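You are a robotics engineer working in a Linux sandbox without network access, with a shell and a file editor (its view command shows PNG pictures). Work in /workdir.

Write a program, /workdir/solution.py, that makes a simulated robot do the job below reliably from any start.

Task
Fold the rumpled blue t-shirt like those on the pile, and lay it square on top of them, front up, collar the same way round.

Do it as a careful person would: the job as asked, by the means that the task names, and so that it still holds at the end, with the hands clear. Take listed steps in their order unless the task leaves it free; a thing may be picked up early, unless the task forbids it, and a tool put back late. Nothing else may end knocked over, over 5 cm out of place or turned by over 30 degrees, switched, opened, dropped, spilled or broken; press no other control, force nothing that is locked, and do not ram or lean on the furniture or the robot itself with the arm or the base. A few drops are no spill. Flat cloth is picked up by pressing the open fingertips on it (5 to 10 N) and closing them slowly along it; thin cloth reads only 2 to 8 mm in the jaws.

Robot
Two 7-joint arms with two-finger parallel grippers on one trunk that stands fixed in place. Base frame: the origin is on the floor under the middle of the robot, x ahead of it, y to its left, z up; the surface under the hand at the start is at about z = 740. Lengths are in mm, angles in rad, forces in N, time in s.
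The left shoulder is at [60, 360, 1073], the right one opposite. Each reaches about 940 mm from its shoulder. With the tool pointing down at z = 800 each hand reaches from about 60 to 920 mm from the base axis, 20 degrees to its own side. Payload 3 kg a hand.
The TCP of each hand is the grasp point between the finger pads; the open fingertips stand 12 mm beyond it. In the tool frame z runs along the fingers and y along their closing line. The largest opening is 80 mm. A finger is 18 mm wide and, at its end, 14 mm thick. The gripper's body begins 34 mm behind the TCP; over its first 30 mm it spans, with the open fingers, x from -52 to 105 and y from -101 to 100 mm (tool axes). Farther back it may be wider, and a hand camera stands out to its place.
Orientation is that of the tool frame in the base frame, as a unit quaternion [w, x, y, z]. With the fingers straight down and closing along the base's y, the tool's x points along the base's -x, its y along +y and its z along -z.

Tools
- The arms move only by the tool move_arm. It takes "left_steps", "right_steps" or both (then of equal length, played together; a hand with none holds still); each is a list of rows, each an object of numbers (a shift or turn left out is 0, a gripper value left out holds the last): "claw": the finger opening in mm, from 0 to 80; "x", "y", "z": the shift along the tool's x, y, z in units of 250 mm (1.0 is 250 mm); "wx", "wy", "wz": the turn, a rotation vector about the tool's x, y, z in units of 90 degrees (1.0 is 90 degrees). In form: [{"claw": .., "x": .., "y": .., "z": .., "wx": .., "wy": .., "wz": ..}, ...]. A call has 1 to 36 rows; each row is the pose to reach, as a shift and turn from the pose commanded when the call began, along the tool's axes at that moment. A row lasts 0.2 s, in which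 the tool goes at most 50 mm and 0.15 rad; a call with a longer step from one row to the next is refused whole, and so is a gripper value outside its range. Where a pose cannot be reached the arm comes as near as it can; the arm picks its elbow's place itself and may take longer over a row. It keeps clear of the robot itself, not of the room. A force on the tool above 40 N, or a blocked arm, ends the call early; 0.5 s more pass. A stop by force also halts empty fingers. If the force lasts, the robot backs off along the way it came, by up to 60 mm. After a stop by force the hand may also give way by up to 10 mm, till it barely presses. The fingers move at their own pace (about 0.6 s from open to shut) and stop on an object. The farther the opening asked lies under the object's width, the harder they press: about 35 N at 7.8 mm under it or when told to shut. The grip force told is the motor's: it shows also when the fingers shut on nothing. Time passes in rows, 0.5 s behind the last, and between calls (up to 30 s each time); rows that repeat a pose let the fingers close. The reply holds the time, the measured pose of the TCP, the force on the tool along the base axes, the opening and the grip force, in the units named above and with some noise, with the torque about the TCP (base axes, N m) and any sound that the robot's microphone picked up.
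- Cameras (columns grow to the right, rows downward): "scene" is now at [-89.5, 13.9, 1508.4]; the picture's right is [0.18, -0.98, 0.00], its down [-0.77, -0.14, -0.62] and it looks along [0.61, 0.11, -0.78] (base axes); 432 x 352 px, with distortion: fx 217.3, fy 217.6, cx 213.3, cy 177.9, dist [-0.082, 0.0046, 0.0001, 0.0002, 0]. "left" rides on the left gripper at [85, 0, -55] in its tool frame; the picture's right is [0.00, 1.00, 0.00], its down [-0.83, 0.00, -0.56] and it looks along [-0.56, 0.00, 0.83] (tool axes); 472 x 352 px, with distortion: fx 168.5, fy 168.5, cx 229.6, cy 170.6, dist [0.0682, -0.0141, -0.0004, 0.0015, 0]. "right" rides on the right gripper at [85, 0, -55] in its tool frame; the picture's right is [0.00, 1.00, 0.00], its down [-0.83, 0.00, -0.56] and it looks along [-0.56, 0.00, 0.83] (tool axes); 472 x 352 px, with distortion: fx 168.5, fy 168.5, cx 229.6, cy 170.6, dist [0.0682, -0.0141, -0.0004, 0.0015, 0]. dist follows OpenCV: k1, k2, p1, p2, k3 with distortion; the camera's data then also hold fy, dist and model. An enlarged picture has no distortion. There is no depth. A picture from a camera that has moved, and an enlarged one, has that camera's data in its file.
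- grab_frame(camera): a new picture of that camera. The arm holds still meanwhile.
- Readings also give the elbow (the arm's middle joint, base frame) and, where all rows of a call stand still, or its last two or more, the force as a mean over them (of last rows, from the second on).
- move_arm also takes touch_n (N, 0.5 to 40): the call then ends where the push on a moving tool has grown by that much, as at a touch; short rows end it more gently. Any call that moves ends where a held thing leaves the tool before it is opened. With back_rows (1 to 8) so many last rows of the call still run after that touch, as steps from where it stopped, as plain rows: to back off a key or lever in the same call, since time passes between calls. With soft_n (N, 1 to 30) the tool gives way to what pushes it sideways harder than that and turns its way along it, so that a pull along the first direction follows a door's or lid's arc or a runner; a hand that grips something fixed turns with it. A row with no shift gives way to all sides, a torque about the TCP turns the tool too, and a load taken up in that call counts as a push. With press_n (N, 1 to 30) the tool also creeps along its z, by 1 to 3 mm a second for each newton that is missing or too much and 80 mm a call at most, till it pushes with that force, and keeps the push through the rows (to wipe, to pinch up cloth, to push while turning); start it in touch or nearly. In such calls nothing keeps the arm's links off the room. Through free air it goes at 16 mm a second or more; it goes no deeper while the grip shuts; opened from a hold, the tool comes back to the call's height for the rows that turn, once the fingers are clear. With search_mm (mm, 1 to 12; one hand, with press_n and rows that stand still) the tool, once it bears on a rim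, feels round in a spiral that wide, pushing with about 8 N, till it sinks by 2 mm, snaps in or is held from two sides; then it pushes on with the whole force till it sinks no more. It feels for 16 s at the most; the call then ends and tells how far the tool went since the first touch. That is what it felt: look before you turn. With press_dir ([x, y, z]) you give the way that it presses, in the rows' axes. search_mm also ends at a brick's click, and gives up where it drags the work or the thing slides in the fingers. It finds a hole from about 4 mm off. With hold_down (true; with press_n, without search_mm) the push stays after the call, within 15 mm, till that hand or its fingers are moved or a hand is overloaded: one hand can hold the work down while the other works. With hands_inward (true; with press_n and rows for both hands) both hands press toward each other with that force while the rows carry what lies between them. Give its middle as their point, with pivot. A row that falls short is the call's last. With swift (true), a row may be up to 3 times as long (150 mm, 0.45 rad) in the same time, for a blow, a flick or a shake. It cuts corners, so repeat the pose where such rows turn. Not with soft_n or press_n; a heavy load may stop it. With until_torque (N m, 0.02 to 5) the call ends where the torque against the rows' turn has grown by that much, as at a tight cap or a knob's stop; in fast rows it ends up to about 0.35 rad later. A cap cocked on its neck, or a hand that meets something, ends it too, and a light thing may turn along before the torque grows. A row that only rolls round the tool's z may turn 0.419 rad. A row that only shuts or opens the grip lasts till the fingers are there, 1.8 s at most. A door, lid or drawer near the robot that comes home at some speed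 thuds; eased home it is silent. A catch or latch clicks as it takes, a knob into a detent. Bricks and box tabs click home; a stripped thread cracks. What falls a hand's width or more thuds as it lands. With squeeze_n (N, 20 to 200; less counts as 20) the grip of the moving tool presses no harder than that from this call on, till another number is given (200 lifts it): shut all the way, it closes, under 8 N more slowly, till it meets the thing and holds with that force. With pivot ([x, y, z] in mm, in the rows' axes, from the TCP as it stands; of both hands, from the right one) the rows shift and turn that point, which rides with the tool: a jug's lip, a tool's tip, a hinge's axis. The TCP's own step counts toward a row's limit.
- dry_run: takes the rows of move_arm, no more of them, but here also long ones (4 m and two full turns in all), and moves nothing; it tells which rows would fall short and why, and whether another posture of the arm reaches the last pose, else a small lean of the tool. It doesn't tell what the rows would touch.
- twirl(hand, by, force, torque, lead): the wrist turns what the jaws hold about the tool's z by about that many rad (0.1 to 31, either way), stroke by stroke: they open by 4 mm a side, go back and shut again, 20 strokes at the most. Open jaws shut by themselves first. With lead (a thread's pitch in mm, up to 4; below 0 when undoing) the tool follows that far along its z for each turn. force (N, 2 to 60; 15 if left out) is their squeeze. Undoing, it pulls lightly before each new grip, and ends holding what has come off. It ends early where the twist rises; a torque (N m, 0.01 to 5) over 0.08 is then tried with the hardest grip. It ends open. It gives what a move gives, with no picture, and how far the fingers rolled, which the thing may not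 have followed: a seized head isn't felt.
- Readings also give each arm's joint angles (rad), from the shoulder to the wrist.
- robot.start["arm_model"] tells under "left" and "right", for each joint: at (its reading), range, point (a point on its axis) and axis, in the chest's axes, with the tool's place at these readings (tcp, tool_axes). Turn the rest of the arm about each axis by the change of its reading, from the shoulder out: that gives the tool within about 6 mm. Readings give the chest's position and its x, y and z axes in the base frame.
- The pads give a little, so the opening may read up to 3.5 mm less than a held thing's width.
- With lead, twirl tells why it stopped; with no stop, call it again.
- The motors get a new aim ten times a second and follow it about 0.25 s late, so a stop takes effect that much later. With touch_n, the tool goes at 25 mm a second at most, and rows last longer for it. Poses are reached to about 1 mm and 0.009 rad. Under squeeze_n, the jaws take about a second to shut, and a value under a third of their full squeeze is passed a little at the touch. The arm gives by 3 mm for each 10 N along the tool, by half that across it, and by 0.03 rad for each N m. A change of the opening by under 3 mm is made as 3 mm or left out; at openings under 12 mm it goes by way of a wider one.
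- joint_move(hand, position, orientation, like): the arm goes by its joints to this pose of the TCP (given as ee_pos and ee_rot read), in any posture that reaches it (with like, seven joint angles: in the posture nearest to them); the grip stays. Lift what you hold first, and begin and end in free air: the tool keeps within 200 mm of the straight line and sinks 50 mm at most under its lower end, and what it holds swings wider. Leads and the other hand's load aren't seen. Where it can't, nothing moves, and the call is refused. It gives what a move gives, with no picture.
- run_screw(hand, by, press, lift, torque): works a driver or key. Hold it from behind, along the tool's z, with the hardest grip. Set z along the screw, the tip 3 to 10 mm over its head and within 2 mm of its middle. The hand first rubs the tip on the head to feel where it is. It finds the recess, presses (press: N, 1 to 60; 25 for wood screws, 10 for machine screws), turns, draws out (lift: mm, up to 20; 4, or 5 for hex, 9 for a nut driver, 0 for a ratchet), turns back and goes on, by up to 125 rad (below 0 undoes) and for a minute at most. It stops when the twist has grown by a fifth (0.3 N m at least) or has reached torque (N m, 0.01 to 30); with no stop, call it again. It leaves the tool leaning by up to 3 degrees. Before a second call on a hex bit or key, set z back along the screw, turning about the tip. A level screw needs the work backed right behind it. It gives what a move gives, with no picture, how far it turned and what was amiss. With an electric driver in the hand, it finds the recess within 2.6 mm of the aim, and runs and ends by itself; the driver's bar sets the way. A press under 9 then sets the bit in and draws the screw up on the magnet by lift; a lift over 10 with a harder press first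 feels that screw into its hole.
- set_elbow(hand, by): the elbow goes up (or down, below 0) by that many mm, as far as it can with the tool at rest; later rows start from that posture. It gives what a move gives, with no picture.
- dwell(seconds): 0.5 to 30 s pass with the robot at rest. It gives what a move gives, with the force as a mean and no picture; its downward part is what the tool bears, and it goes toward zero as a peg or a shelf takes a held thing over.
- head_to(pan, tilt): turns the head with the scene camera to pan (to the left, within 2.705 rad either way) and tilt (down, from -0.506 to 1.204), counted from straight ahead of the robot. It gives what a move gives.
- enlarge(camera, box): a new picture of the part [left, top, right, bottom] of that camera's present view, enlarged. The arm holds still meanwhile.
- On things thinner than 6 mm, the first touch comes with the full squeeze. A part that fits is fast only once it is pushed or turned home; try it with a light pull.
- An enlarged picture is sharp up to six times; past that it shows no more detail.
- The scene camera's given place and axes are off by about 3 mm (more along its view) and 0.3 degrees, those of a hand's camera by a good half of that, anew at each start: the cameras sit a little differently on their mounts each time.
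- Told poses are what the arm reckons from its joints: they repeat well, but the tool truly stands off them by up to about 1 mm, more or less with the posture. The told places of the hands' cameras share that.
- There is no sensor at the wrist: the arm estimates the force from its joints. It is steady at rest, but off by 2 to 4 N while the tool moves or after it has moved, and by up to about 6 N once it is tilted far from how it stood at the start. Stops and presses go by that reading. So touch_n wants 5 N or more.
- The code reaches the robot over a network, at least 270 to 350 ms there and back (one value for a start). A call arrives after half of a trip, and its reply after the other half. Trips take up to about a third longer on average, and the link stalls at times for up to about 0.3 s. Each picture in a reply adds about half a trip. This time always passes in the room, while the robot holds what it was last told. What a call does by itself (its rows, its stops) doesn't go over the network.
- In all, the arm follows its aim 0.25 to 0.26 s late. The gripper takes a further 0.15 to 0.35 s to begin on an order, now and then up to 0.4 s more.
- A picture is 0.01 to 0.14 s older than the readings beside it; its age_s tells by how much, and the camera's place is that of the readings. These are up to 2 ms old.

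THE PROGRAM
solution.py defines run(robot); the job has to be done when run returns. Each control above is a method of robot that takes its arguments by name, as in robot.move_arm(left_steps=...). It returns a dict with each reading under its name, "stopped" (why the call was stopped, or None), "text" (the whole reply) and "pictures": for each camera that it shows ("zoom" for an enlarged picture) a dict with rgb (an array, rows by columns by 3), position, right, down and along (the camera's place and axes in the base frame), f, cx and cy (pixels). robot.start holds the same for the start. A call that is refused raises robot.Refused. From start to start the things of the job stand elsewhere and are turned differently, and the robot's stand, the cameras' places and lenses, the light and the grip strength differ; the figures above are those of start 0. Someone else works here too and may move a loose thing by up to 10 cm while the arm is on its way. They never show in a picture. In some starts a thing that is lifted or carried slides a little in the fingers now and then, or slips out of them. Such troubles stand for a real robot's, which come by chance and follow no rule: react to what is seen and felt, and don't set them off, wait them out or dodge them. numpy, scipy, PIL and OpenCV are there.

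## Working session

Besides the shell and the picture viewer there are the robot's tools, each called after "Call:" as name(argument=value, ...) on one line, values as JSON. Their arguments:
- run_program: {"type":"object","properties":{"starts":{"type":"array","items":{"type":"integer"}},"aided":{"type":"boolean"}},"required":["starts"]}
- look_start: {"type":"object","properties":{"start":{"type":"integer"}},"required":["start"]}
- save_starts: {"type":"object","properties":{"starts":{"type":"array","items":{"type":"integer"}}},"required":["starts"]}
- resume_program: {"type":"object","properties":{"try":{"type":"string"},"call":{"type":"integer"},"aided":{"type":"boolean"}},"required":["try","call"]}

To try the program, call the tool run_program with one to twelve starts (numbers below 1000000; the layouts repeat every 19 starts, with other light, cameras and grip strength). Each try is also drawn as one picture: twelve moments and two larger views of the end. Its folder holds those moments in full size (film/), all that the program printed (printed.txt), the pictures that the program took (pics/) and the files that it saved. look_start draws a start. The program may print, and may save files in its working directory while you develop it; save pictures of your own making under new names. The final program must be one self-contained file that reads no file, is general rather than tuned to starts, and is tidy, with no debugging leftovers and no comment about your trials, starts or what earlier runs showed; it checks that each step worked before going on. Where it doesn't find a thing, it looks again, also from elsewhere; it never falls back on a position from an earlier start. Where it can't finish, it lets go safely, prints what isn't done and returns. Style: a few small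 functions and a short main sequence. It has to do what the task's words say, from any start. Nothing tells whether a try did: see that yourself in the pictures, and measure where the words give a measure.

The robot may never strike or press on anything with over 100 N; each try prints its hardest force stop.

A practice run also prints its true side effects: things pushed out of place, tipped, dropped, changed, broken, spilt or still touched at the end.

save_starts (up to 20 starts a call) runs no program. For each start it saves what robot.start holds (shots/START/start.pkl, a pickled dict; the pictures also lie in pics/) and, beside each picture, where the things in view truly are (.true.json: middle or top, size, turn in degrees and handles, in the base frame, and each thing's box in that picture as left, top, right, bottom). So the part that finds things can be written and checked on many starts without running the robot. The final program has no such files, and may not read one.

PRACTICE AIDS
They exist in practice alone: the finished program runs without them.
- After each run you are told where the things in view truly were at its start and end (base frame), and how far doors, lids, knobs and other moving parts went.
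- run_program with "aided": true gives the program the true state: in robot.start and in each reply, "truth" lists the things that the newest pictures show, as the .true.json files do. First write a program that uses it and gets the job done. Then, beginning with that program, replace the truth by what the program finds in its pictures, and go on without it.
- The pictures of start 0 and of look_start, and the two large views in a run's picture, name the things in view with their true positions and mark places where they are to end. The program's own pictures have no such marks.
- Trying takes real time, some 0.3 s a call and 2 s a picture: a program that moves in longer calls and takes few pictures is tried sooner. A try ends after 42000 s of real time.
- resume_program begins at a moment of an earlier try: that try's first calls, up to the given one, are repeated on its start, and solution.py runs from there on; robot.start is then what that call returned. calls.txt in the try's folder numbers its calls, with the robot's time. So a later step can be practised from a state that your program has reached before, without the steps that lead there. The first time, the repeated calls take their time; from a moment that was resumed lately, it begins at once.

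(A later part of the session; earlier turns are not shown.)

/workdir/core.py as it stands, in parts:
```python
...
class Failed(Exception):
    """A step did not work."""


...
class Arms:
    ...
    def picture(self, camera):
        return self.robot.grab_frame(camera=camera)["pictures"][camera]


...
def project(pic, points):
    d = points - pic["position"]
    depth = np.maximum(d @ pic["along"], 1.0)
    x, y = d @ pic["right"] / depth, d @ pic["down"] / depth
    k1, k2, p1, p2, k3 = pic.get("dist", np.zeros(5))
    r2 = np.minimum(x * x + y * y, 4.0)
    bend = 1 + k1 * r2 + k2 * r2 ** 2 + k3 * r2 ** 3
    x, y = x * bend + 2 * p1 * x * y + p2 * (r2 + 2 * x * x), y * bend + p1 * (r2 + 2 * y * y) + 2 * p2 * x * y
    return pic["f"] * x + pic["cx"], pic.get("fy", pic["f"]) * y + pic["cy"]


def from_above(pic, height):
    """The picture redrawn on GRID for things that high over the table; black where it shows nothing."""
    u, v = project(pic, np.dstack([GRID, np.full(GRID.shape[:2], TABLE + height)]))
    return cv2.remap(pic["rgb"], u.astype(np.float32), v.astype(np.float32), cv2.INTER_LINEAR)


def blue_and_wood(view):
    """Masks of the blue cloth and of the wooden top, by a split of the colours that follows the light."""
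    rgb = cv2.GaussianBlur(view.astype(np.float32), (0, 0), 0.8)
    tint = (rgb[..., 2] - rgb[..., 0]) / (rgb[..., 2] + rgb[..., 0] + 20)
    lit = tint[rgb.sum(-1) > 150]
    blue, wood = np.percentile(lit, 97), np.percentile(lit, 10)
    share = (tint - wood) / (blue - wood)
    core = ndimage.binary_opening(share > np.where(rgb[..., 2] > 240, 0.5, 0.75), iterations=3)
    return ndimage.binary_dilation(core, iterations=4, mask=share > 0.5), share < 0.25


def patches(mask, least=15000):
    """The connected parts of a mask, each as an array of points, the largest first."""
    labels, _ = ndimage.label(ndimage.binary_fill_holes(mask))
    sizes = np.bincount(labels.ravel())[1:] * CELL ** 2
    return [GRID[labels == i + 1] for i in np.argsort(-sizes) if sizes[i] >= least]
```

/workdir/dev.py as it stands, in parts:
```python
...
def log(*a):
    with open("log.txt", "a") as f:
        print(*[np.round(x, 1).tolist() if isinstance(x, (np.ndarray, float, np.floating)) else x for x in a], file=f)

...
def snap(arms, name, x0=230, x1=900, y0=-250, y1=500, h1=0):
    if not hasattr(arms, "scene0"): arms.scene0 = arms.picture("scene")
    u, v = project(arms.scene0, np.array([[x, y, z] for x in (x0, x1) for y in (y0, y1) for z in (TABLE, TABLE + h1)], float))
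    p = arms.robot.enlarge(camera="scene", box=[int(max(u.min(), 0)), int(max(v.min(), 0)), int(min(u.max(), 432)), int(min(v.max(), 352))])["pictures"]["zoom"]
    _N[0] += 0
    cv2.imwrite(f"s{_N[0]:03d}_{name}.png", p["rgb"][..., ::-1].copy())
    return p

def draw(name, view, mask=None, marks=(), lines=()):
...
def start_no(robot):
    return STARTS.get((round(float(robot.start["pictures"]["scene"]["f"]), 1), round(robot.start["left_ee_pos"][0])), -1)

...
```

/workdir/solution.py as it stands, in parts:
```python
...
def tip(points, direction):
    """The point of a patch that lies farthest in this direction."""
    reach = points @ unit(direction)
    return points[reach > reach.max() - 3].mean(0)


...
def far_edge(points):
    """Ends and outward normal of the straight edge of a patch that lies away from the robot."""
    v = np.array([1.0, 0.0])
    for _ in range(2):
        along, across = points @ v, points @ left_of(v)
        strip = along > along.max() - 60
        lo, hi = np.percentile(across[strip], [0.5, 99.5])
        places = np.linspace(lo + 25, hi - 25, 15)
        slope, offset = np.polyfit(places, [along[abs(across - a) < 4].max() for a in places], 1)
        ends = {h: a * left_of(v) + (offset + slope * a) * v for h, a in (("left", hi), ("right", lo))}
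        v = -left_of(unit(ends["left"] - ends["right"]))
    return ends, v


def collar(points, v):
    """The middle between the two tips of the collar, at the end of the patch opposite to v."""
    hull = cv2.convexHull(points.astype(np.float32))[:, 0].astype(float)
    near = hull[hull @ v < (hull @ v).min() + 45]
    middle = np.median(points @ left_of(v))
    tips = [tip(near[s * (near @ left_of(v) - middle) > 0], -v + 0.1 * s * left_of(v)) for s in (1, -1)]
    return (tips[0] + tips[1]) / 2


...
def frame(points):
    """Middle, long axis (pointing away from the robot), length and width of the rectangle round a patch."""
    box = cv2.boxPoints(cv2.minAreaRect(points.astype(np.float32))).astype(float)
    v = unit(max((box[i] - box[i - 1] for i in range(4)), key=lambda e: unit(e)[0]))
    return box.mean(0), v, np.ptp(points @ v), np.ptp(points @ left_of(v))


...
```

View /workdir/tmp/sheet.png

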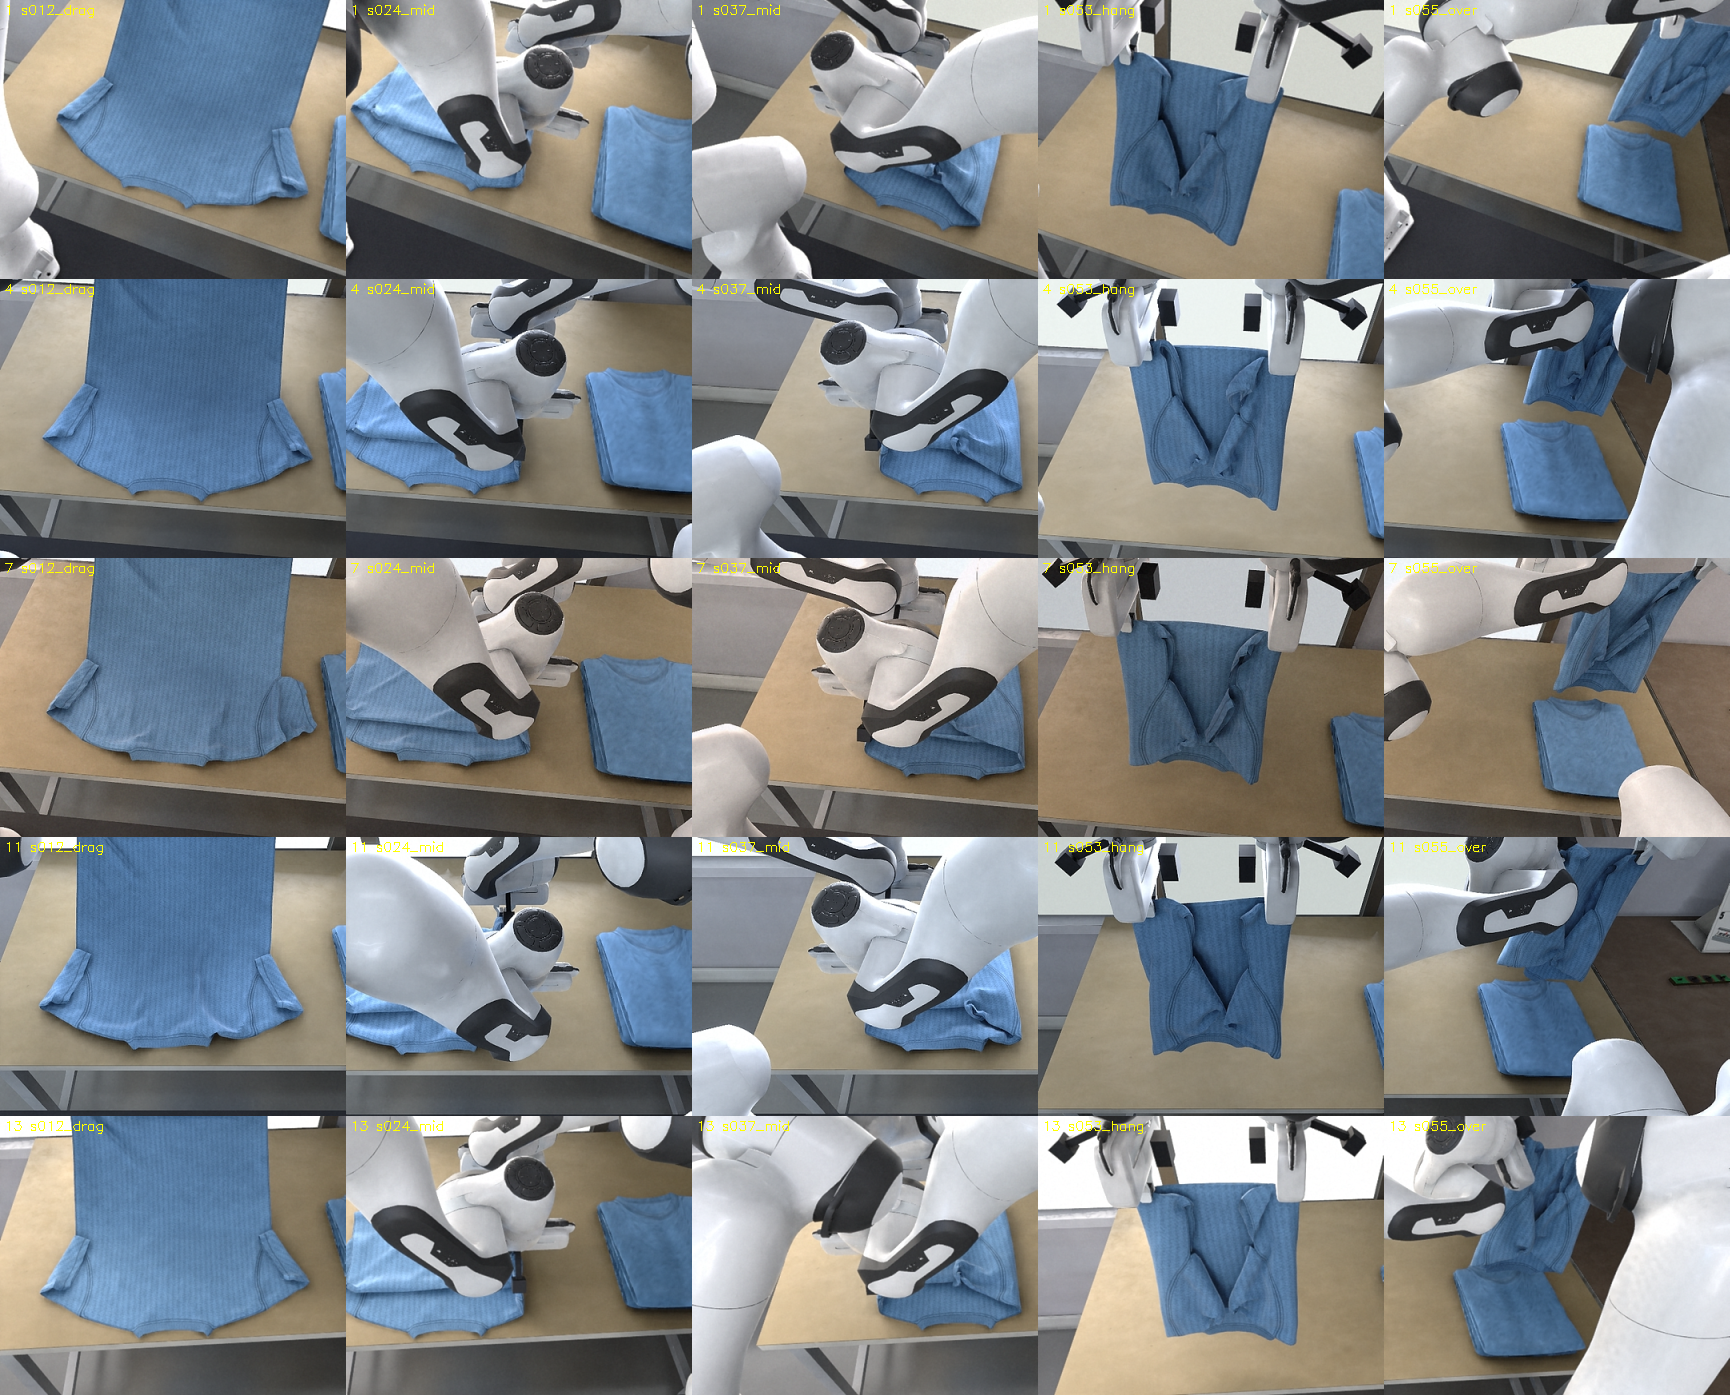

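```bash
cd /workdir && grep -h "^pile" runs/012_start{0,1,3,4,5,7,13}/log.txt; python3 -c "
import json,glob
f=glob.glob('shots/0/pics/*scene*.true.json')[0]; print(json.load(open(f)))"; python3 - <<'E'
import cv2,numpy as np,glob
o=[]
for s,(px,py) in {0:(524,-384),3:(474,-484),5:(474,-434)}.items():
  for nm in ('pile','done'):
    im=cv2.imread(glob.glob(f'/workdir/runs/012_start{s}/v*_{nm}.png')[0])
    x0,x1,y0,y1=px-230,px+230,py-190,py+190
    im=cv2.resize(im[(1150-x1)//2:(1150-x0)//2,(800-y1)//2:(800-y0)//2],None,fx=2,fy=2,interpolation=cv2.INTER_CUBIC)
    cv2.rectangle(im,(190-143,230-186),(190+143,230+186),(0,255,0),1)
    o.append(im)
cv2.imwrite('/workdir/tmp/sheet.png',np.vstack([np.hstack(o[0::2]),np.hstack(o[1::2])]))
E
```

```text
pile [517.6, -383.9] 0.9 354.9 281.5
pile [469.2, -337.1] 0.9 355.4 282.9
pile [468.7, -485.8] 0.5 353.6 278.4
pile [467.1, -434.2] 1.1 359.5 285.6
pile [470.4, -433.6] 1.6 355.8 283.2
pile [469.9, -436.7] 1.4 352.9 280.5
pile [514.1, -484.2] 1.0 357.6 285.5
{'time_s': 0.0, 'things': [{'name': 'blue t-shirt', 'centre': [578.0, 74.0, 751.0], 'corners': [[319.0, 296.0, 764.0], [333.0, -138.0, 754.0], [748.0, -178.0, 752.0], [751.0, 303.0, 760.0]], 'top_z': 785.0, 'own_corners': [[332.0, 305.0, 742.0], [336.0, -136.0, 741.0], [716.0, -185.0, 762.0], [723.0, 306.0, 741.0]], 'lies_open': 0.56, 'neck': [736.0, 60.0, 742.0], 'box': [163, 136, 284, 224]}, {'name': 'folded blue t-shirt', 'centre': [524.0, -384.0, 769.0], 'size': [286.0, 372.0, 20.0], 'yaw': -89.0, 'tilt': 0, 'foot_top_z': [760.0, 779.0], 'box': [297, 157, 376, 231]}, {'name': 'folded blue t-shirt', 'centre': [541.0, -379.0, 749.0], 'size': [286.0, 372.0, 20.0], 'yaw': -91.0, 'tilt': 0, 'foot_top_z': [736.0, 762.0], 'box': [295, 161, 369, 233]}]}
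```

View /workdir/tmp/sheet.png

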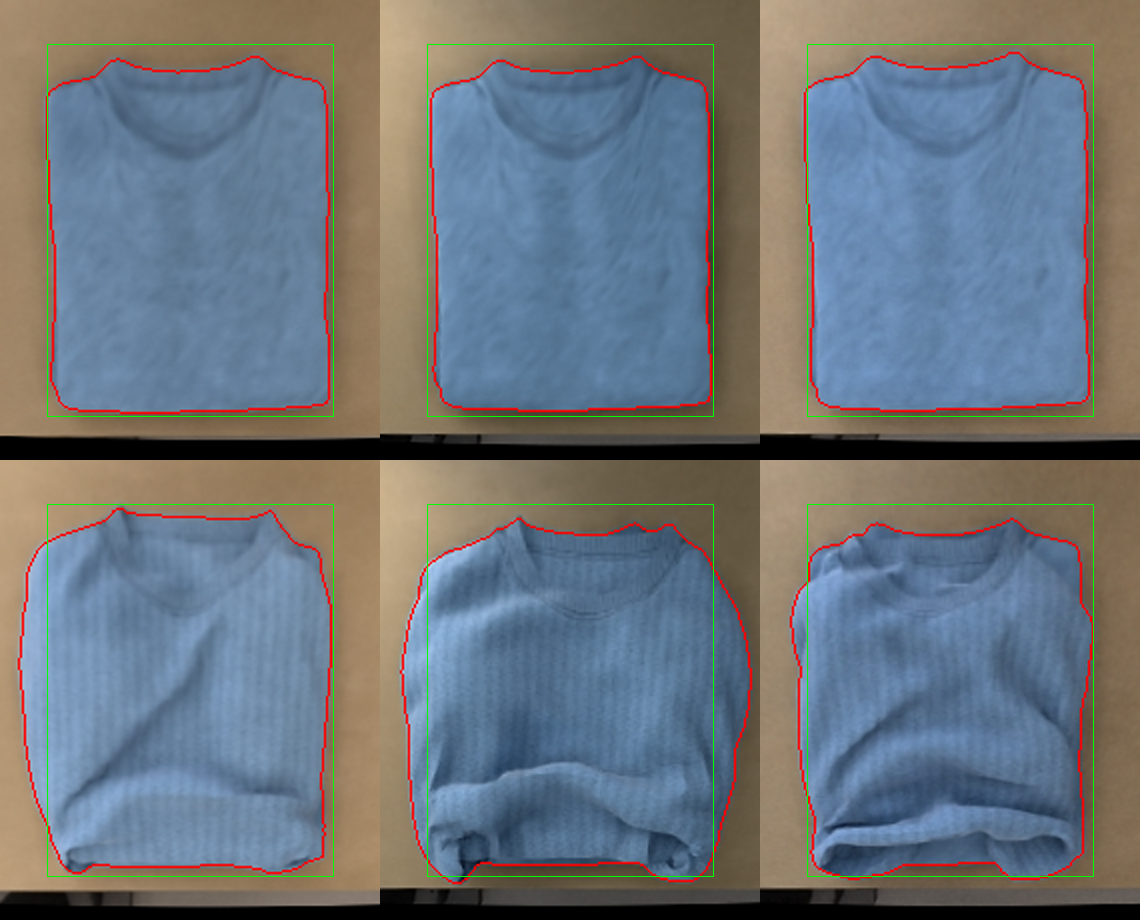

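```bash
cd /workdir && cat > main.py <<'E'
"""Folds the rumpled t-shirt like those on the pile and lays it on top of them.

The shirt is shaken out by its hem and laid on its front. The hem and then the two sides are
folded onto its back, and the packet is turned over onto the pile. Lengths in mm, angles in degrees.
"""
import cv2
import numpy as np
from scipy import ndimage
from scipy.spatial.transform import Rotation

HANDS = ("left", "right")
SIDE = {"left": 1, "right": -1}
SHOULDER = {"left": np.array([60.0, 360.0, 1073.0]), "right": np.array([60.0, -360.0, 1073.0])}
DOWN = np.diag([-1.0, 1.0, -1.0])
AHEAD = np.array([1.0, 0.0])
TABLE = 740.0
CELL = 2.0
GRID = np.stack(np.meshgrid(np.arange(150, 1150, CELL), np.arange(-800, 800, CELL), indexing="ij"), -1)


class Failed(Exception):
    """A step did not work."""


class Missed(Failed):
    """A pinch holds no cloth; the step can be tried again."""


def unit(v):
    return np.asarray(v, float) / np.linalg.norm(v)


def left_of(v):
    return np.array([-v[1], v[0]])


def heading(v):
    return np.degrees(np.arctan2(v[1], v[0]))


def at(p, height):
    return np.array([p[0], p[1], TABLE + height])


# ---------------------------------------------------------------- poses

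def tool(yaw, pitch=0.0, roll=0.0):
    """Fingers down and turned by yaw, then swung toward the tool's own x by pitch and its y by roll."""
    swing = Rotation.from_rotvec(np.stack([-np.asarray(roll), pitch, 0 * pitch], -1), degrees=True)
    return Rotation.from_euler("z", yaw, degrees=True).as_matrix() @ DOWN @ swing.as_matrix()


def strain(hand, p, rot):
    """How far the wrist would lie outside its range of distances from the shoulder."""
    d = p - 207 * rot[..., 2] - SHOULDER[hand]
    along = (d * rot[..., 2]).sum(-1)
    span = np.hypot(np.sqrt((d * d).sum(-1) - along ** 2) - 88, along)
    return np.maximum(0, np.maximum(span - 700, 250 - span))


def pose(hand, p, yaw, pitch=(-60, 60), roll=60):
    """The pose at p that is within reach and leans least, within the given bounds."""
    a, b = np.mgrid[pitch[0]:pitch[1] + 1:2, -roll:roll + 1:2].reshape(2, -1).astype(float)
    rots = tool(yaw, a, b)
    return p, rots[np.argmin(strain(hand, p, rots) + 0.1 * np.hypot(a, b))]


def spot(hand, p, height, yaw, pitch=(-24, 40)):
    """The pose whose two fingertips are level and that high over p."""
    _, rot = pose(hand, at(p, height + 12), yaw, pitch, 0)
    return at(p, height + 9 * abs(rot[2, 0])) - 12 * rot[:, 2], rot


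def view_pose(p, height=460):
    """The pose that puts a hand's camera over p."""
    rot = tool(0, 15.0, 0.0)
    return at(p, height) - rot @ [85, 0, -55], rot


class Arms:
    """The two arms, moved by poses (place, axes) in the base frame."""

    def __init__(self, robot):
        self.robot, self.state = robot, robot.start

    def now(self, hand):
        w, x, y, z = self.state[hand + "_ee_rot"]
        return np.array(self.state[hand + "_ee_pos"]), Rotation.from_quat([x, y, z, w]).as_matrix()

    def rows(self, hand, track, claws):
        p0, r0 = self.now(hand)
        rows = []
        for (p, rot), claw in zip(track, claws):
            step = [*(r0.T @ (p - p0) / 250), *(Rotation.from_matrix(r0.T @ rot).as_rotvec() / (np.pi / 2))]
            rows.append(dict(zip(("x", "y", "z", "wx", "wy", "wz"), map(float, step))))
            if claw is not None:
                rows[-1]["claw"] = float(claw)
        return rows

    def play(self, tracks, claws=(None,) * 36, **options):
        """One call: each hand follows its track, a pose for each row."""
        self.state = self.robot.move_arm(**{h + "_steps": self.rows(h, t, claws) for h, t in tracks.items()}, **options)
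        miss = max(np.linalg.norm(self.now(h)[0] - t[-1][0]) for h, t in tracks.items())
        if self.state["stopped"] or miss > 25:
            raise Failed(self.state["stopped"] or "a hand fell %.0f mm short of its place" % miss)

    def go(self, *stations, claw=None, step=45.0, rest=0):
        """Take the hands through the stations, each a pose for every hand that is to move."""
        tracks = {h: [self.now(h)] for h in stations[0]}
        for station in stations:
            legs = {h: (*tracks[h][-1], p, Rotation.from_matrix(tracks[h][-1][1].T @ rot).as_rotvec())
                    for h, (p, rot) in station.items()}
            n = 1 + int(max(max(np.linalg.norm(p - p0) / step, np.linalg.norm(w) / 0.135) for p0, _, p, w in legs.values()))
            for h, (p0, r0, p, w) in legs.items():
                tracks[h] += [(p0 + (p - p0) * k, r0 @ Rotation.from_rotvec(w * k).as_matrix()) for k in np.arange(1, n + 1) / n]
        tracks = {h: t[1:] + t[-1:] * rest for h, t in tracks.items()}
        for i in range(0, max(map(len, tracks.values())), 22):
            self.play({h: t[i:i + 22] for h, t in tracks.items()}, [claw] * 22)

    def shifted(self, hands, by):
        return {h: (self.now(h)[0] + by, self.now(h)[1]) for h in hands}

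    def claw(self, hands, openings, **options):
        self.play({h: [self.now(h)] * len(openings) for h in hands}, openings, **options)

    def empty(self, hands):
        return [h for h in hands if self.state[h + "_opening"] < 1.2]

    def picture(self, camera):
        return self.robot.grab_frame(camera=camera)["pictures"][camera]


# ---------------------------------------------------------------- pictures

def project(pic, points):
    d = points - pic["position"]
    depth = np.maximum(d @ pic["along"], 1.0)
    x, y = d @ pic["right"] / depth, d @ pic["down"] / depth
    k1, k2, p1, p2, k3 = pic.get("dist", np.zeros(5))
    r2 = np.minimum(x * x + y * y, 4.0)
    bend = 1 + k1 * r2 + k2 * r2 ** 2 + k3 * r2 ** 3
    x, y = x * bend + 2 * p1 * x * y + p2 * (r2 + 2 * x * x), y * bend + p1 * (r2 + 2 * y * y) + 2 * p2 * x * y
    return pic["f"] * x + pic["cx"], pic.get("fy", pic["f"]) * y + pic["cy"]


def from_above(pic, height):
    """The picture redrawn on GRID for things that high over the table; black where it shows nothing."""
    u, v = project(pic, np.dstack([GRID, np.full(GRID.shape[:2], TABLE + height)]))
    return cv2.remap(pic["rgb"], u.astype(np.float32), v.astype(np.float32), cv2.INTER_LINEAR)


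def blue_and_wood(view):
    """Masks of the blue cloth and of the wooden top, by a split of the colours that follows the light."""
    rgb = cv2.GaussianBlur(view.astype(np.float32), (0, 0), 0.8)
    tint = (rgb[..., 2] - rgb[..., 0]) / (rgb[..., 2] + rgb[..., 0] + 20)
    lit = tint[rgb.sum(-1) > 150]
    blue, wood = np.percentile(lit, 97), np.percentile(lit, 10)
    share = (tint - wood) / (blue - wood)
    core = ndimage.binary_opening(share > np.where(rgb[..., 2] > 240, 0.5, 0.75), iterations=3)
    return ndimage.binary_dilation(core, iterations=4, mask=share > 0.5), share < 0.25


def patches(mask, least=15000):
    """The connected parts of a mask, each as an array of points, the largest first."""
    labels, _ = ndimage.label(ndimage.binary_fill_holes(mask))
    sizes = np.bincount(labels.ravel())[1:] * CELL ** 2
    return [GRID[labels == i + 1] for i in np.argsort(-sizes) if sizes[i] >= least]


def patch_at(mask, p):
    return min(patches(mask), key=lambda points: np.linalg.norm(points - p, axis=1).min())


def tip(points, direction):
    """The point of a patch that lies farthest in this direction."""
    reach = points @ unit(direction)
    return points[reach > reach.max() - 3].mean(0)


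class Box:
    """The rectangle round a patch; its axis v points away from the robot and u to the left."""

    def __init__(self, points):
        corners = cv2.boxPoints(cv2.minAreaRect(points.astype(np.float32))).astype(float)
        self.v = unit(max((corners[i] - corners[i - 1] for i in range(4)), key=lambda e: unit(e)[0]))
        self.u, self.middle = left_of(self.v), corners.mean(0)
        self.length, self.width = np.ptp(points @ self.v), np.ptp(points @ self.u)

    def covers(self, points, margin):
        d = points - self.middle
        return (abs(d @ self.v) < self.length / 2 + margin) & (abs(d @ self.u) < self.width / 2 + margin)


def far_edge(points):
    """Ends and outward normal of the straight edge of a patch that lies away from the robot."""
    v = AHEAD
    for _ in range(2):
        along, across = points @ v, points @ left_of(v)
        lo, hi = np.percentile(across[along > along.max() - 60], [0.5, 99.5])
        places = np.linspace(lo + 25, hi - 25, 15)
        slope, offset = np.polyfit(places, [along[abs(across - a) < 4].max() for a in places], 1)
        ends = {h: a * left_of(v) + (offset + slope * a) * v for h, a in (("left", hi), ("right", lo))}
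        v = -left_of(unit(ends["left"] - ends["right"]))
    return ends, v


def collar(points, v):
    """The middle between the two tips of the collar, at the end of the patch opposite to v."""
    hull = cv2.convexHull(points.astype(np.float32))[:, 0].astype(float)
    near = hull[hull @ v < (hull @ v).min() + 45]
    middle = np.median(points @ left_of(v))
    tips = [tip(near[s * (near @ left_of(v) - middle) > 0], -v + 0.1 * s * left_of(v)) for s in (1, -1)]
    return (tips[0] + tips[1]) / 2


def overview(arms):
    """The shirt, the pile and the x of the table's near edge, as the scene camera sees them."""
    blue, wood = blue_and_wood(from_above(arms.picture("scene"), 10))
    shirt, pile = patches(blue)[:2]
    top = patches(ndimage.binary_opening(wood, iterations=4))[0]
    edge = np.median([top[top[:, 1] == y, 0].min() for y in np.unique(shirt[:, 1]) if (top[:, 1] == y).any()])
    return shirt, pile, edge


def survey(arms, centre, pile, height=10, name="survey"):
    """The shirt round centre, each half seen by the hand above it."""
    arms.go({h: view_pose(centre + [0, SIDE[h] * 200]) for h in HANDS}, rest=1)
    views = [from_above(arms.picture(h), height) for h in HANDS]
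    mask = np.where(GRID[..., 1] > centre[1], *[blue_and_wood(view)[0] for view in views])
    survey.view = np.where((GRID[..., 1] > centre[1])[..., None], *views); survey.mask = mask  #D
    return patch_at(mask & ~pile.covers(GRID, 8), centre)


def look_at_pile(arms, p, height=28, name="pile"):
    hand = "left" if p[1] > 0 else "right"
    arms.go({hand: view_pose(p - [20, 0])}, rest=1)
    view = from_above(arms.picture(hand), height)
    draw(name, view, blue_and_wood(view)[0]); arms.robot.enlarge(camera=hand, box=[140, 0, 320, 170])  #D
    return Box(patch_at(blue_and_wood(view)[0], p))


# ---------------------------------------------------------------- cloth

def pinch(arms, grips, opening, thick):
    """Press the open fingertips on the cloth and shut them; grips holds (place, yaw, pitch bounds) by hand."""
    above = [{h: spot(h, p, z, yaw, pitch) for h, (p, yaw, pitch) in grips.items()} for z in (110, 50, thick + 5)]
    arms.go(*above[:2], claw=opening)
    arms.go(above[2], step=25)
    arms.claw(grips, [opening] * 4 + [0, 0], press_n=7)
    if arms.empty(grips):
        raise Missed("the %s hand caught no cloth" % arms.empty(grips)[0])


def let_go(arms, opening=35):
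    arms.claw(HANDS, [opening] * 2)
    arms.go({h: (arms.now(h)[0] - 60 * arms.now(h)[1][:, 2], arms.now(h)[1]) for h in HANDS}, step=30)


def attempt(step, arms, *args):
    """Do a step; after a missed pinch it looks anew and takes a little more cloth."""
    for extra in (0, 4, 8):
        try:
            return step(arms, *args, extra)
        except Missed as miss:
            log("MISSED", miss)  #D
            reason = miss
            let_go(arms)
    raise reason


def spread_and_fold_hem(arms, extra):
    """Hang the shirt by its hem, lay it out on its front with the collar near, and fold the hem back."""
    shirt, pile, edge = overview(arms)
    pile = Box(pile)
    shirt = survey(arms, np.array([shirt[:, 0].min() + 150, shirt[:, 1].mean()]), pile)
    corners = {h: tip(shirt, (-1, SIDE[h])) for h in HANDS}
    draw("start", survey.view, survey.mask, corners.values())  #D
    u = unit(corners["left"] - corners["right"])
    v, hem = -left_of(u), (corners["left"] + corners["right"]) / 2
    pinch(arms, {h: (corners[h] + (11 + extra) * unit(v - SIDE[h] * u), heading(v) + SIDE[h] * 45, (-24, 40)) for h in HANDS}, 40, 3)
    lane = max(pile.middle[1] + pile.width / 2 + 320, 40)

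    def held(x, z, y=lane):
        return {h: pose(h, at((x, y + SIDE[h] * 225), z), SIDE[h] * 45) for h in HANDS}

    arms.go(arms.shifted(HANDS, [20, 0, 50]), held(hem[0] + 150, 300, (hem[1] + lane) / 2), held(hem[0] + 120, 690), held(edge - 25, 690), rest=2)
    arms.go(held(edge - 15, 560), held(edge + 285, 420), held(edge + 525, 260))
    laid = patch_at(blue_and_wood(from_above(arms.picture("scene"), 3))[0] & (GRID[..., 0] > edge - 10), (edge + 120, lane))
    neck = laid[abs(laid[:, 1] - lane) < 120, 0].min()
    log("edge", edge, "neck", neck - edge)  #D
    snap(arms, "drag", edge - 20, edge + 600, lane - 350, lane + 350)  #D
    arms.go(held(edge + 420, 270), held(neck + 230, 180), held(neck + 115, 60), held(neck + 100, 25), step=35)
    let_go(arms)
    return np.array([neck + 170, lane]), pile


def fold_side(arms, side, centre, pile, extra):
    """Fold one side and its sleeve onto the shirt's back."""
    shirt = survey(arms, centre, pile)
    ends, v = far_edge(shirt)
    s, other = SIDE[side], HANDS[side == "left"]
    out = s * left_of(v)
    line = collar(shirt, v) + 141 * out
    log(side, "length", np.ptp(shirt @ v), "v", heading(v), "neck", collar(shirt, v), "other edge", [round(-((shirt - collar(shirt, v)) @ out)[abs((shirt - line) @ v - a) < 4].min()) for a in (70, 130, 200, 270, 330)])  #D
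    sleeve = tip(shirt, out - 0.3 * v)
    grips = {side: (ends[side] - (10 + extra) * out - 18 * v, 0, (-24, 40)),
             other: (sleeve - (V["sleeve"] + extra) * unit(out - 0.7 * v), s * 50, (-24, -20))}
    while strain(other, *spot(other, grips[other][0], 3, heading(v) + s * 50, (-24, -20))) > 12:
        grips[other][0][:] += 3 * unit(-out - 0.4 * v)
    draw("side", survey.view, survey.mask, [g[0] for g in grips.values()] + [sleeve], [(line - 400 * v, line + 400 * v)])  #D

    def swung(angle):
        station = {}
        for h, (p, yaw, pitch) in grips.items():
            radius, part = (p - line) @ out, angle / np.pi
            place = p - out * (radius - (radius - (32 if h == side else 14) * part) * np.cos(angle)) - 5 * part * v
            station[h] = spot(h, place, 3 + 0.8 * radius * np.sin(angle) + 18 * part, heading(v) + yaw * np.cos(angle), pitch)
        return station

    aside = spot(other, np.array([sleeve[0], line[1] - s * 200]), 200, heading(v) + s * 50, (-24, -20))
    arms.go({side: spot(side, grips[side][0], 150, heading(v)), other: aside})
    pinch(arms, {h: (p, heading(v) + yaw, pitch) for h, (p, yaw, pitch) in grips.items()}, 42, 6)
    arms.go(*map(swung, np.linspace(0, np.pi, 9)[1:]))
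    let_go(arms)
    arms.go({h: pose(h, arms.now(h)[0] + [0, SIDE[h] * 110, 120], 0) for h in HANDS})


def stack(arms, centre, pile, extra):
    """Lift the packet by its folded end, swing the collar out over the pile and lay it down toward the robot."""
    shirt = survey(arms, centre, pile)
    ends, v = far_edge(shirt)
    draw("package", survey.view, survey.mask, ends.values()); b = Box(shirt); log("package", b.length, b.width, np.linalg.norm(ends["left"] - ends["right"]))  #D
    pile = look_at_pile(arms, pile.middle)
    log("pile", pile.middle, heading(pile.v), pile.length, pile.width)  #D
    half = np.linalg.norm(ends["left"] - ends["right"]) / 2 - V["side"]
    grip = (ends["left"] + ends["right"]) / 2 - (V["din"] + extra) * v
    length = np.ptp(shirt @ v) - 12

    def held(p, z, v, roll=60, half=half):
        return {h: pose(h, at(p + SIDE[h] * half * left_of(v), z), heading(v) - SIDE[h] * 90, (-60, -18), roll) for h in HANDS}

    pinch(arms, {h: (grip + SIDE[h] * half * left_of(v), heading(v) - SIDE[h] * 90, (-18, -18)) for h in HANDS}, V["w"], 12)
    arms.go(held(grip - 25 * v, 80, v), held(grip - 150 * v, 270, v), held(grip - 240 * v, length + 70, v), step=40)
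    snap(arms, "hang", grip[0] - 300, grip[0] - 200, grip[1] - 250, grip[1] + 250, 450)  #D
    top, v = 39, pile.v
    near = pile.middle + (3 - length / 2 + 8) * v
    out = length - V["short"]
    while max(strain(h, *p) for h, p in held(near + out * v, top + length + 20, v).items()) > 10:
        out -= 3
    log("short", length - out)  #D
    farthest = held(near + out * v, top + length + 20, v)
    swing = [{h: (p + [*(d * v), z], rot) for h, (p, rot) in farthest.items()} for d, z in V["swing"]]
    arms.go(swing[0], step=35, rest=6)
    snap(arms, "over", pile.middle[0] - 250, pile.middle[0] + 250, pile.middle[1] - 250, pile.middle[1] + 250, 400)  #D
    arms.play({h: [station[h] for station in swing[1:]] for h in HANDS}, swift=True)
    snap(arms, "land", pile.middle[0] - 250, pile.middle[0] + 300, pile.middle[1] - 250, pile.middle[1] + 250, 250)  #D
    arms.go(held(near + 150 * v, top + 205, v), held(near + 75 * v, top + 120, v, 0), held(near + 25 * v, top + 55, v, 0), held(near, top + 28, v, 0), step=30)
    arms.picture("right"); arms.picture("left")  #D
    arms.claw(HANDS, [16] * 2)
    arms.go(held(near - 30 * v, top + 28, v, 0), claw=30, step=10)
    arms.go(held(near - 30 * v, top + 100, v, 0), step=30)
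    arms.go(held(near + 100 * v, top + 300, v))
    arms.go({"left": view_pose(np.array([450, 250])), "right": view_pose(pile.middle)})
    done = look_at_pile(arms, pile.middle, 45, "done")
    log("done", done.middle - pile.middle, done.length, done.width)  #D
    snap(arms, "done", pile.middle[0] - 220, pile.middle[0] + 220, pile.middle[1] - 180, pile.middle[1] + 180, 60)  #D


def main(robot):
    arms = Arms(robot)
    variant(robot)  #D
    centre, pile = attempt(spread_and_fold_hem, arms)
    for side in ("right", "left"):
        attempt(fold_side, arms, side, centre, pile)
    attempt(stack, arms, centre, pile)
E
cat > var.py <<'E'

V = {}
def variant(robot):
    no = start_no(robot); k = {0: 0, 1: 1, 2: 2, 3: 3, 4: 4, 5: 5, 6: 6, 7: 7, 8: 8, 9: 9, 11: 10, 13: 11}.get(no, 0)
    V["sleeve"] = [17, 10][k % 2]
    V["side"], V["din"], V["w"] = [(30, 6, 50), (36, 10, 56), (30, 2, 56)][k % 3]
    V["short"] = 45
    V["swing"] = [
        [(-150, 5), (-100, 5), (-50, 5), (0, 0), (-5, -45), (-12, -90), (-45, -120)],
        [(-150, 5), (-75, 5), (0, 0), (-2, -30), (-10, -90), (-45, -120)],
        [(-150, 5), (-75, 5), (0, -10), (-10, -80), (-45, -120)]][(k // 2) % 3]
    log("variant", V)
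E
cat > mk.sh <<'E'
#!/bin/bash
cd /workdir; cat main.py var.py dev.py > solution.py; python3 -m py_compile solution.py
E
./mk.sh; python3 - <<'E'
exec(open('/workdir/core.py').read()); old=tool; oldv=old(0,(-15,0)); o2=old(40,20*old(40)[:2,0]); o3=old(40,20*old(40)[:2,1])
exec(open('/workdir/main.py').read())
print(abs(view_pose([0,0])[1]-oldv).max(), abs(tool(40,20.,0.)-o2).max(), abs(tool(40,0.,20.)-o3).max())
import time; t=time.time(); p=pose('left',np.array([630,-376,1160.]),-90,(-60,-18)); print(p,strain('left',*p),time.time()-t)
print(spot('right',np.array([400,400.]),3,50,(-24,-20)))
E
```

```text
0.0 1.1102230246251565e-16 1.1102230246251565e-16
(array([ 630., -376., 1160.]), array([[ 0.32939061,  0.7411931 ,  0.58492275],
       [ 0.58077559,  0.32939061, -0.74444714],
       [-0.74444714,  0.58492275, -0.32196869]])) 10.092932541359005 0.0004284381866455078
(array([397.36184428, 396.85596844, 757.35449274]), array([[-0.60402277, -0.76604444,  0.21984631],
       [-0.71984631,  0.64278761,  0.26200263],
       [-0.34202014,  0.        , -0.93969262]]))
```

```bash
cd /workdir && sed -i 's/(-12, -90), (-45, -120)/(-35, -90), (-75, -120)/; s/(-10, -90), (-45, -120)/(-35, -90), (-75, -120)/; s/(-10, -80), (-45, -120)/(-25, -80), (-75, -120)/' var.py && sed -i 's/held(near + 150 \* v, top + 205, v)/held(near + 162 * v, top + 205, v)/' main.py && ./mk.sh
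```

```text
(no output)
```

Call:
run_program(starts=[0,1,2,3,4,5,6,7,8,9,11,13], aided=true)

```text
start 0: the program ran to its end; ended at 43 s after 23 calls; force stops 0; side effects: ln tee is still touched; picture: runs/013_start0/film.png
truly, at the start (base frame, mm): blue t-shirt middle [578.0, 74.0, 751.0], its own corners (two of the hem, then the upper outer ends) [[332.0, 305.0, 742.0], [336.0, -136.0, 741.0], [716.0, -185.0, 762.0], [723.0, 306.0, 741.0]], the middle of its top edge [736.0, 60.0, 742.0], 56% lying open; folded blue t-shirt middle [524.0, -384.0, 769.0], turned -89.0 degrees; folded blue t-shirt middle [541.0, -379.0, 749.0], turned -91.0 degrees
truly, at the end (base frame, mm): blue t-shirt middle [522.0, 70.0, 746.0], its own corners (two of the hem, then the upper outer ends) [[436.0, 323.0, 753.0], [413.0, -160.0, 751.0], [442.0, -196.0, 759.0], [430.0, 322.0, 745.0]], the middle of its top edge [336.0, 64.0, 742.0], 50% lying open; folded blue t-shirt middle [541.0, -379.0, 749.0], turned -91.0 degrees; folded blue t-shirt middle [524.0, -384.0, 769.0], turned -89.0 degrees
EXC Failed('stopped in row 5 (right hand): the held thing left the tool; the commanded pose is now the measured one')

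start 1: the program ran to its end; ended at 165 s after 76 calls; force stops 0; side effects: none; picture: runs/013_start1/film.png
truly, at the start (base frame, mm): blue t-shirt middle [539.0, 136.0, 751.0], its own corners (two of the hem, then the upper outer ends) [[289.0, 362.0, 742.0], [300.0, -79.0, 741.0], [681.0, -120.0, 762.0], [679.0, 371.0, 741.0]], the middle of its top edge [697.0, 125.0, 742.0], 55% lying open; folded blue t-shirt middle [474.0, -334.0, 769.0], turned -89.0 degrees; folded blue t-shirt middle [491.0, -329.0, 749.0], turned -91.0 degrees
truly, at the end (base frame, mm): blue t-shirt middle [445.0, -333.0, 795.0], its own corners (two of the hem, then the upper outer ends) [[566.0, -314.0, 780.0], [560.0, -389.0, 808.0], [535.0, -385.0, 780.0], [441.0, -241.0, 781.0]], the middle of its top edge [610.0, -322.0, 783.0], 25% lying open; folded blue t-shirt middle [474.0, -334.0, 769.0], turned -89.0 degrees; folded blue t-shirt middle [491.0, -329.0, 749.0], turned -91.0 degrees

start 2: the program ran to its end; ended at 146 s after 71 calls; force stops 0; side effects: none; picture: runs/013_start2/film.png
truly, at the start (base frame, mm): blue t-shirt middle [676.0, 109.0, 751.0], its own corners (two of the hem, then the upper outer ends) [[417.0, 324.0, 742.0], [448.0, -117.0, 741.0], [830.0, -140.0, 763.0], [806.0, 349.0, 741.0]], the middle of its top edge [835.0, 104.0, 742.0], 56% lying open; folded blue t-shirt middle [574.0, -384.0, 769.0], turned -89.0 degrees; folded blue t-shirt middle [591.0, -379.0, 749.0], turned -91.0 degrees
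truly, at the end (base frame, mm): blue t-shirt middle [587.0, 106.0, 754.0], its own corners (two of the hem, then the upper outer ends) [[518.0, 169.0, 754.0], [516.0, 20.0, 752.0], [476.0, 87.0, 772.0], [520.0, 133.0, 758.0]], the middle of its top edge [392.0, 99.0, 742.0], 30% lying open; folded blue t-shirt middle [591.0, -379.0, 749.0], turned -91.0 degrees; folded blue t-shirt middle [574.0, -384.0, 769.0], turned -89.0 degrees
EXC Missed('the right hand caught no cloth')

start 3: the program ran to its end; ended at 139 s after 65 calls; force stops 0; side effects: none; picture: runs/013_start3/film.png
truly, at the start (base frame, mm): blue t-shirt middle [563.0, 4.0, 751.0], its own corners (two of the hem, then the upper outer ends) [[337.0, 253.0, 742.0], [305.0, -187.0, 741.0], [681.0, -265.0, 763.0], [726.0, 224.0, 741.0]], the middle of its top edge [720.0, -23.0, 742.0], 56% lying open; folded blue t-shirt middle [474.0, -484.0, 769.0], turned -89.0 degrees; folded blue t-shirt middle [491.0, -479.0, 749.0], turned -91.0 degrees
truly, at the end (base frame, mm): blue t-shirt middle [446.0, -499.0, 795.0], its own corners (two of the hem, then the upper outer ends) [[530.0, -391.0, 785.0], [526.0, -555.0, 809.0], [502.0, -532.0, 780.0], [458.0, -389.0, 780.0]], the middle of its top edge [636.0, -513.0, 781.0], 27% lying open; folded blue t-shirt middle [474.0, -484.0, 769.0], turned -89.0 degrees; folded blue t-shirt middle [491.0, -479.0, 749.0], turned -91.0 degrees

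start 4: the program ran to its end; ended at 71 s after 32 calls; force stops 0; side effects: none; picture: runs/013_start4/film.png
truly, at the start (base frame, mm): blue t-shirt middle [568.0, 43.0, 751.0], its own corners (two of the hem, then the upper outer ends) [[292.0, 237.0, 742.0], [358.0, -200.0, 741.0], [741.0, -194.0, 763.0], [679.0, 293.0, 741.0]], the middle of its top edge [727.0, 51.0, 742.0], 56% lying open; folded blue t-shirt middle [474.0, -434.0, 769.0], turned -89.0 degrees; folded blue t-shirt middle [491.0, -429.0, 749.0], turned -91.0 degrees
truly, at the end (base frame, mm): blue t-shirt middle [473.0, 103.0, 751.0], its own corners (two of the hem, then the upper outer ends) [[382.0, 288.0, 750.0], [389.0, -31.0, 750.0], [374.0, 67.0, 774.0], [434.0, 356.0, 750.0]], the middle of its top edge [291.0, 77.0, 742.0], 38% lying open
EXC Failed('a hand fell 75 mm short of its place')

start 5: the program ran to its end; ended at 73 s after 35 calls; force stops 0; side effects: ln tee is still touched; picture: runs/013_start5/film.png
truly, at the start (base frame, mm): blue t-shirt middle [536.0, 43.0, 751.0], its own corners (two of the hem, then the upper outer ends) [[287.0, 271.0, 742.0], [296.0, -171.0, 741.0], [677.0, -214.0, 763.0], [678.0, 277.0, 741.0]], the middle of its top edge [694.0, 31.0, 742.0], 56% lying open; folded blue t-shirt middle [474.0, -434.0, 769.0], turned -89.0 degrees; folded blue t-shirt middle [491.0, -429.0, 749.0], turned -91.0 degrees
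truly, at the end (base frame, mm): blue t-shirt middle [486.0, 88.0, 754.0], its own corners (two of the hem, then the upper outer ends) [[401.0, 285.0, 755.0], [398.0, -39.0, 751.0], [388.0, 51.0, 779.0], [435.0, 338.0, 803.0]], the middle of its top edge [299.0, 45.0, 742.0], 39% lying open
EXC Failed('a hand fell 324 mm short of its place')

start 6: the program ran to its end; ended at 170 s after 74 calls; force stops 0; side effects: none; picture: runs/013_start6/film.png
truly, at the start (base frame, mm): blue t-shirt middle [554.0, 107.0, 751.0], its own corners (two of the hem, then the upper outer ends) [[278.0, 300.0, 742.0], [345.0, -136.0, 741.0], [728.0, -129.0, 763.0], [664.0, 358.0, 741.0]], the middle of its top edge [713.0, 116.0, 742.0], 56% lying open; folded blue t-shirt middle [474.0, -384.0, 769.0], turned -89.0 degrees; folded blue t-shirt middle [491.0, -379.0, 749.0], turned -91.0 degrees
truly, at the end (base frame, mm): blue t-shirt middle [447.0, -385.0, 794.0], its own corners (two of the hem, then the upper outer ends) [[506.0, -340.0, 790.0], [557.0, -415.0, 787.0], [508.0, -415.0, 780.0], [512.0, -376.0, 795.0]], the middle of its top edge [614.0, -355.0, 781.0], 27% lying open; folded blue t-shirt middle [471.0, -389.0, 769.0], turned -86.0 degrees; folded blue t-shirt middle [487.0, -381.0, 749.0], turned -89.0 degrees

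start 7: the program ran to its end; ended at 134 s after 65 calls; force stops 0; side effects: none; picture: runs/013_start7/film.png
truly, at the start (base frame, mm): blue t-shirt middle [564.0, 41.0, 751.0], its own corners (two of the hem, then the upper outer ends) [[298.0, 248.0, 742.0], [342.0, -191.0, 741.0], [725.0, -204.0, 762.0], [686.0, 286.0, 741.0]], the middle of its top edge [723.0, 42.0, 742.0], 55% lying open; folded blue t-shirt middle [474.0, -434.0, 769.0], turned -89.0 degrees; folded blue t-shirt middle [491.0, -429.0, 749.0], turned -91.0 degrees
truly, at the end (base frame, mm): blue t-shirt middle [456.0, -448.0, 791.0], its own corners (two of the hem, then the upper outer ends) [[543.0, -422.0, 781.0], [570.0, -535.0, 780.0], [497.0, -468.0, 780.0], [490.0, -397.0, 780.0]], the middle of its top edge [641.0, -480.0, 781.0], 31% lying open; folded blue t-shirt middle [474.0, -434.0, 769.0], turned -89.0 degrees; folded blue t-shirt middle [491.0, -429.0, 749.0], turned -91.0 degrees

start 8: the program ran to its end; ended at 196 s after 87 calls; force stops 0; side effects: none; picture: runs/013_start8/film.png
truly, at the start (base frame, mm): blue t-shirt middle [556.0, 86.0, 751.0], its own corners (two of the hem, then the upper outer ends) [[331.0, 337.0, 742.0], [297.0, -103.0, 741.0], [672.0, -183.0, 763.0], [720.0, 306.0, 741.0]], the middle of its top edge [713.0, 59.0, 742.0], 55% lying open; folded blue t-shirt middle [474.0, -384.0, 769.0], turned -89.0 degrees; folded blue t-shirt middle [491.0, -379.0, 749.0], turned -91.0 degrees
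truly, at the end (base frame, mm): blue t-shirt middle [442.0, -389.0, 795.0], its own corners (two of the hem, then the upper outer ends) [[554.0, -358.0, 781.0], [548.0, -456.0, 809.0], [485.0, -477.0, 792.0], [496.0, -333.0, 794.0]], the middle of its top edge [624.0, -399.0, 781.0], 26% lying open; folded blue t-shirt middle [474.0, -384.0, 769.0], turned -89.0 degrees; folded blue t-shirt middle [491.0, -379.0, 749.0], turned -91.0 degrees

start 9: the program ran to its end; ended at 154 s after 76 calls; force stops 0; side effects: none; picture: runs/013_start9/film.png
truly, at the start (base frame, mm): blue t-shirt middle [554.0, 72.0, 751.0], its own corners (two of the hem, then the upper outer ends) [[312.0, 306.0, 742.0], [309.0, -135.0, 741.0], [688.0, -189.0, 762.0], [702.0, 302.0, 741.0]], the middle of its top edge [712.0, 55.0, 742.0], 56% lying open; folded blue t-shirt middle [474.0, -384.0, 769.0], turned -89.0 degrees; folded blue t-shirt middle [491.0, -379.0, 749.0], turned -91.0 degrees
truly, at the end (base frame, mm): blue t-shirt middle [446.0, -380.0, 795.0], its own corners (two of the hem, then the upper outer ends) [[538.0, -365.0, 781.0], [554.0, -444.0, 812.0], [524.0, -410.0, 780.0], [479.0, -359.0, 787.0]], the middle of its top edge [621.0, -376.0, 781.0], 27% lying open; folded blue t-shirt middle [473.0, -384.0, 769.0], turned -89.0 degrees; folded blue t-shirt middle [491.0, -379.0, 749.0], turned -91.0 degrees

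start 11: the program ran to its end; ended at 138 s after 65 calls; force stops 0; side effects: none; picture: runs/013_start11/film.png
truly, at the start (base frame, mm): blue t-shirt middle [534.0, -46.0, 751.0], its own corners (two of the hem, then the upper outer ends) [[284.0, 180.0, 742.0], [296.0, -261.0, 741.0], [676.0, -304.0, 760.0], [674.0, 189.0, 741.0]], the middle of its top edge [692.0, -57.0, 742.0], 56% lying open; folded blue t-shirt middle [474.0, -484.0, 769.0], turned -89.0 degrees; folded blue t-shirt middle [491.0, -479.0, 749.0], turned -91.0 degrees
truly, at the end (base frame, mm): blue t-shirt middle [451.0, -493.0, 796.0], its own corners (two of the hem, then the upper outer ends) [[465.0, -428.0, 781.0], [567.0, -532.0, 785.0], [533.0, -486.0, 792.0], [455.0, -408.0, 780.0]], the middle of its top edge [614.0, -513.0, 781.0], 26% lying open; folded blue t-shirt middle [474.0, -484.0, 769.0], turned -89.0 degrees; folded blue t-shirt middle [491.0, -479.0, 749.0], turned -91.0 degrees

start 13: the program ran to its end; ended at 130 s after 65 calls; force stops 0; side effects: none; picture: runs/013_start13/film.png
truly, at the start (base frame, mm): blue t-shirt middle [622.0, -20.0, 751.0], its own corners (two of the hem, then the upper outer ends) [[361.0, 193.0, 742.0], [395.0, -247.0, 741.0], [778.0, -268.0, 763.0], [750.0, 222.0, 741.0]], the middle of its top edge [781.0, -23.0, 742.0], 56% lying open; folded blue t-shirt middle [524.0, -484.0, 769.0], turned -89.0 degrees; folded blue t-shirt middle [541.0, -479.0, 749.0], turned -91.0 degrees
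truly, at the end (base frame, mm): blue t-shirt middle [486.0, -490.0, 797.0], its own corners (two of the hem, then the upper outer ends) [[620.0, -455.0, 784.0], [599.0, -530.0, 806.0], [574.0, -543.0, 780.0], [484.0, -459.0, 784.0]], the middle of its top edge [629.0, -492.0, 781.0], 23% lying open; folded blue t-shirt middle [524.0, -484.0, 769.0], turned -89.0 degrees; folded blue t-shirt middle [541.0, -479.0, 749.0], turned -91.0 degrees
```

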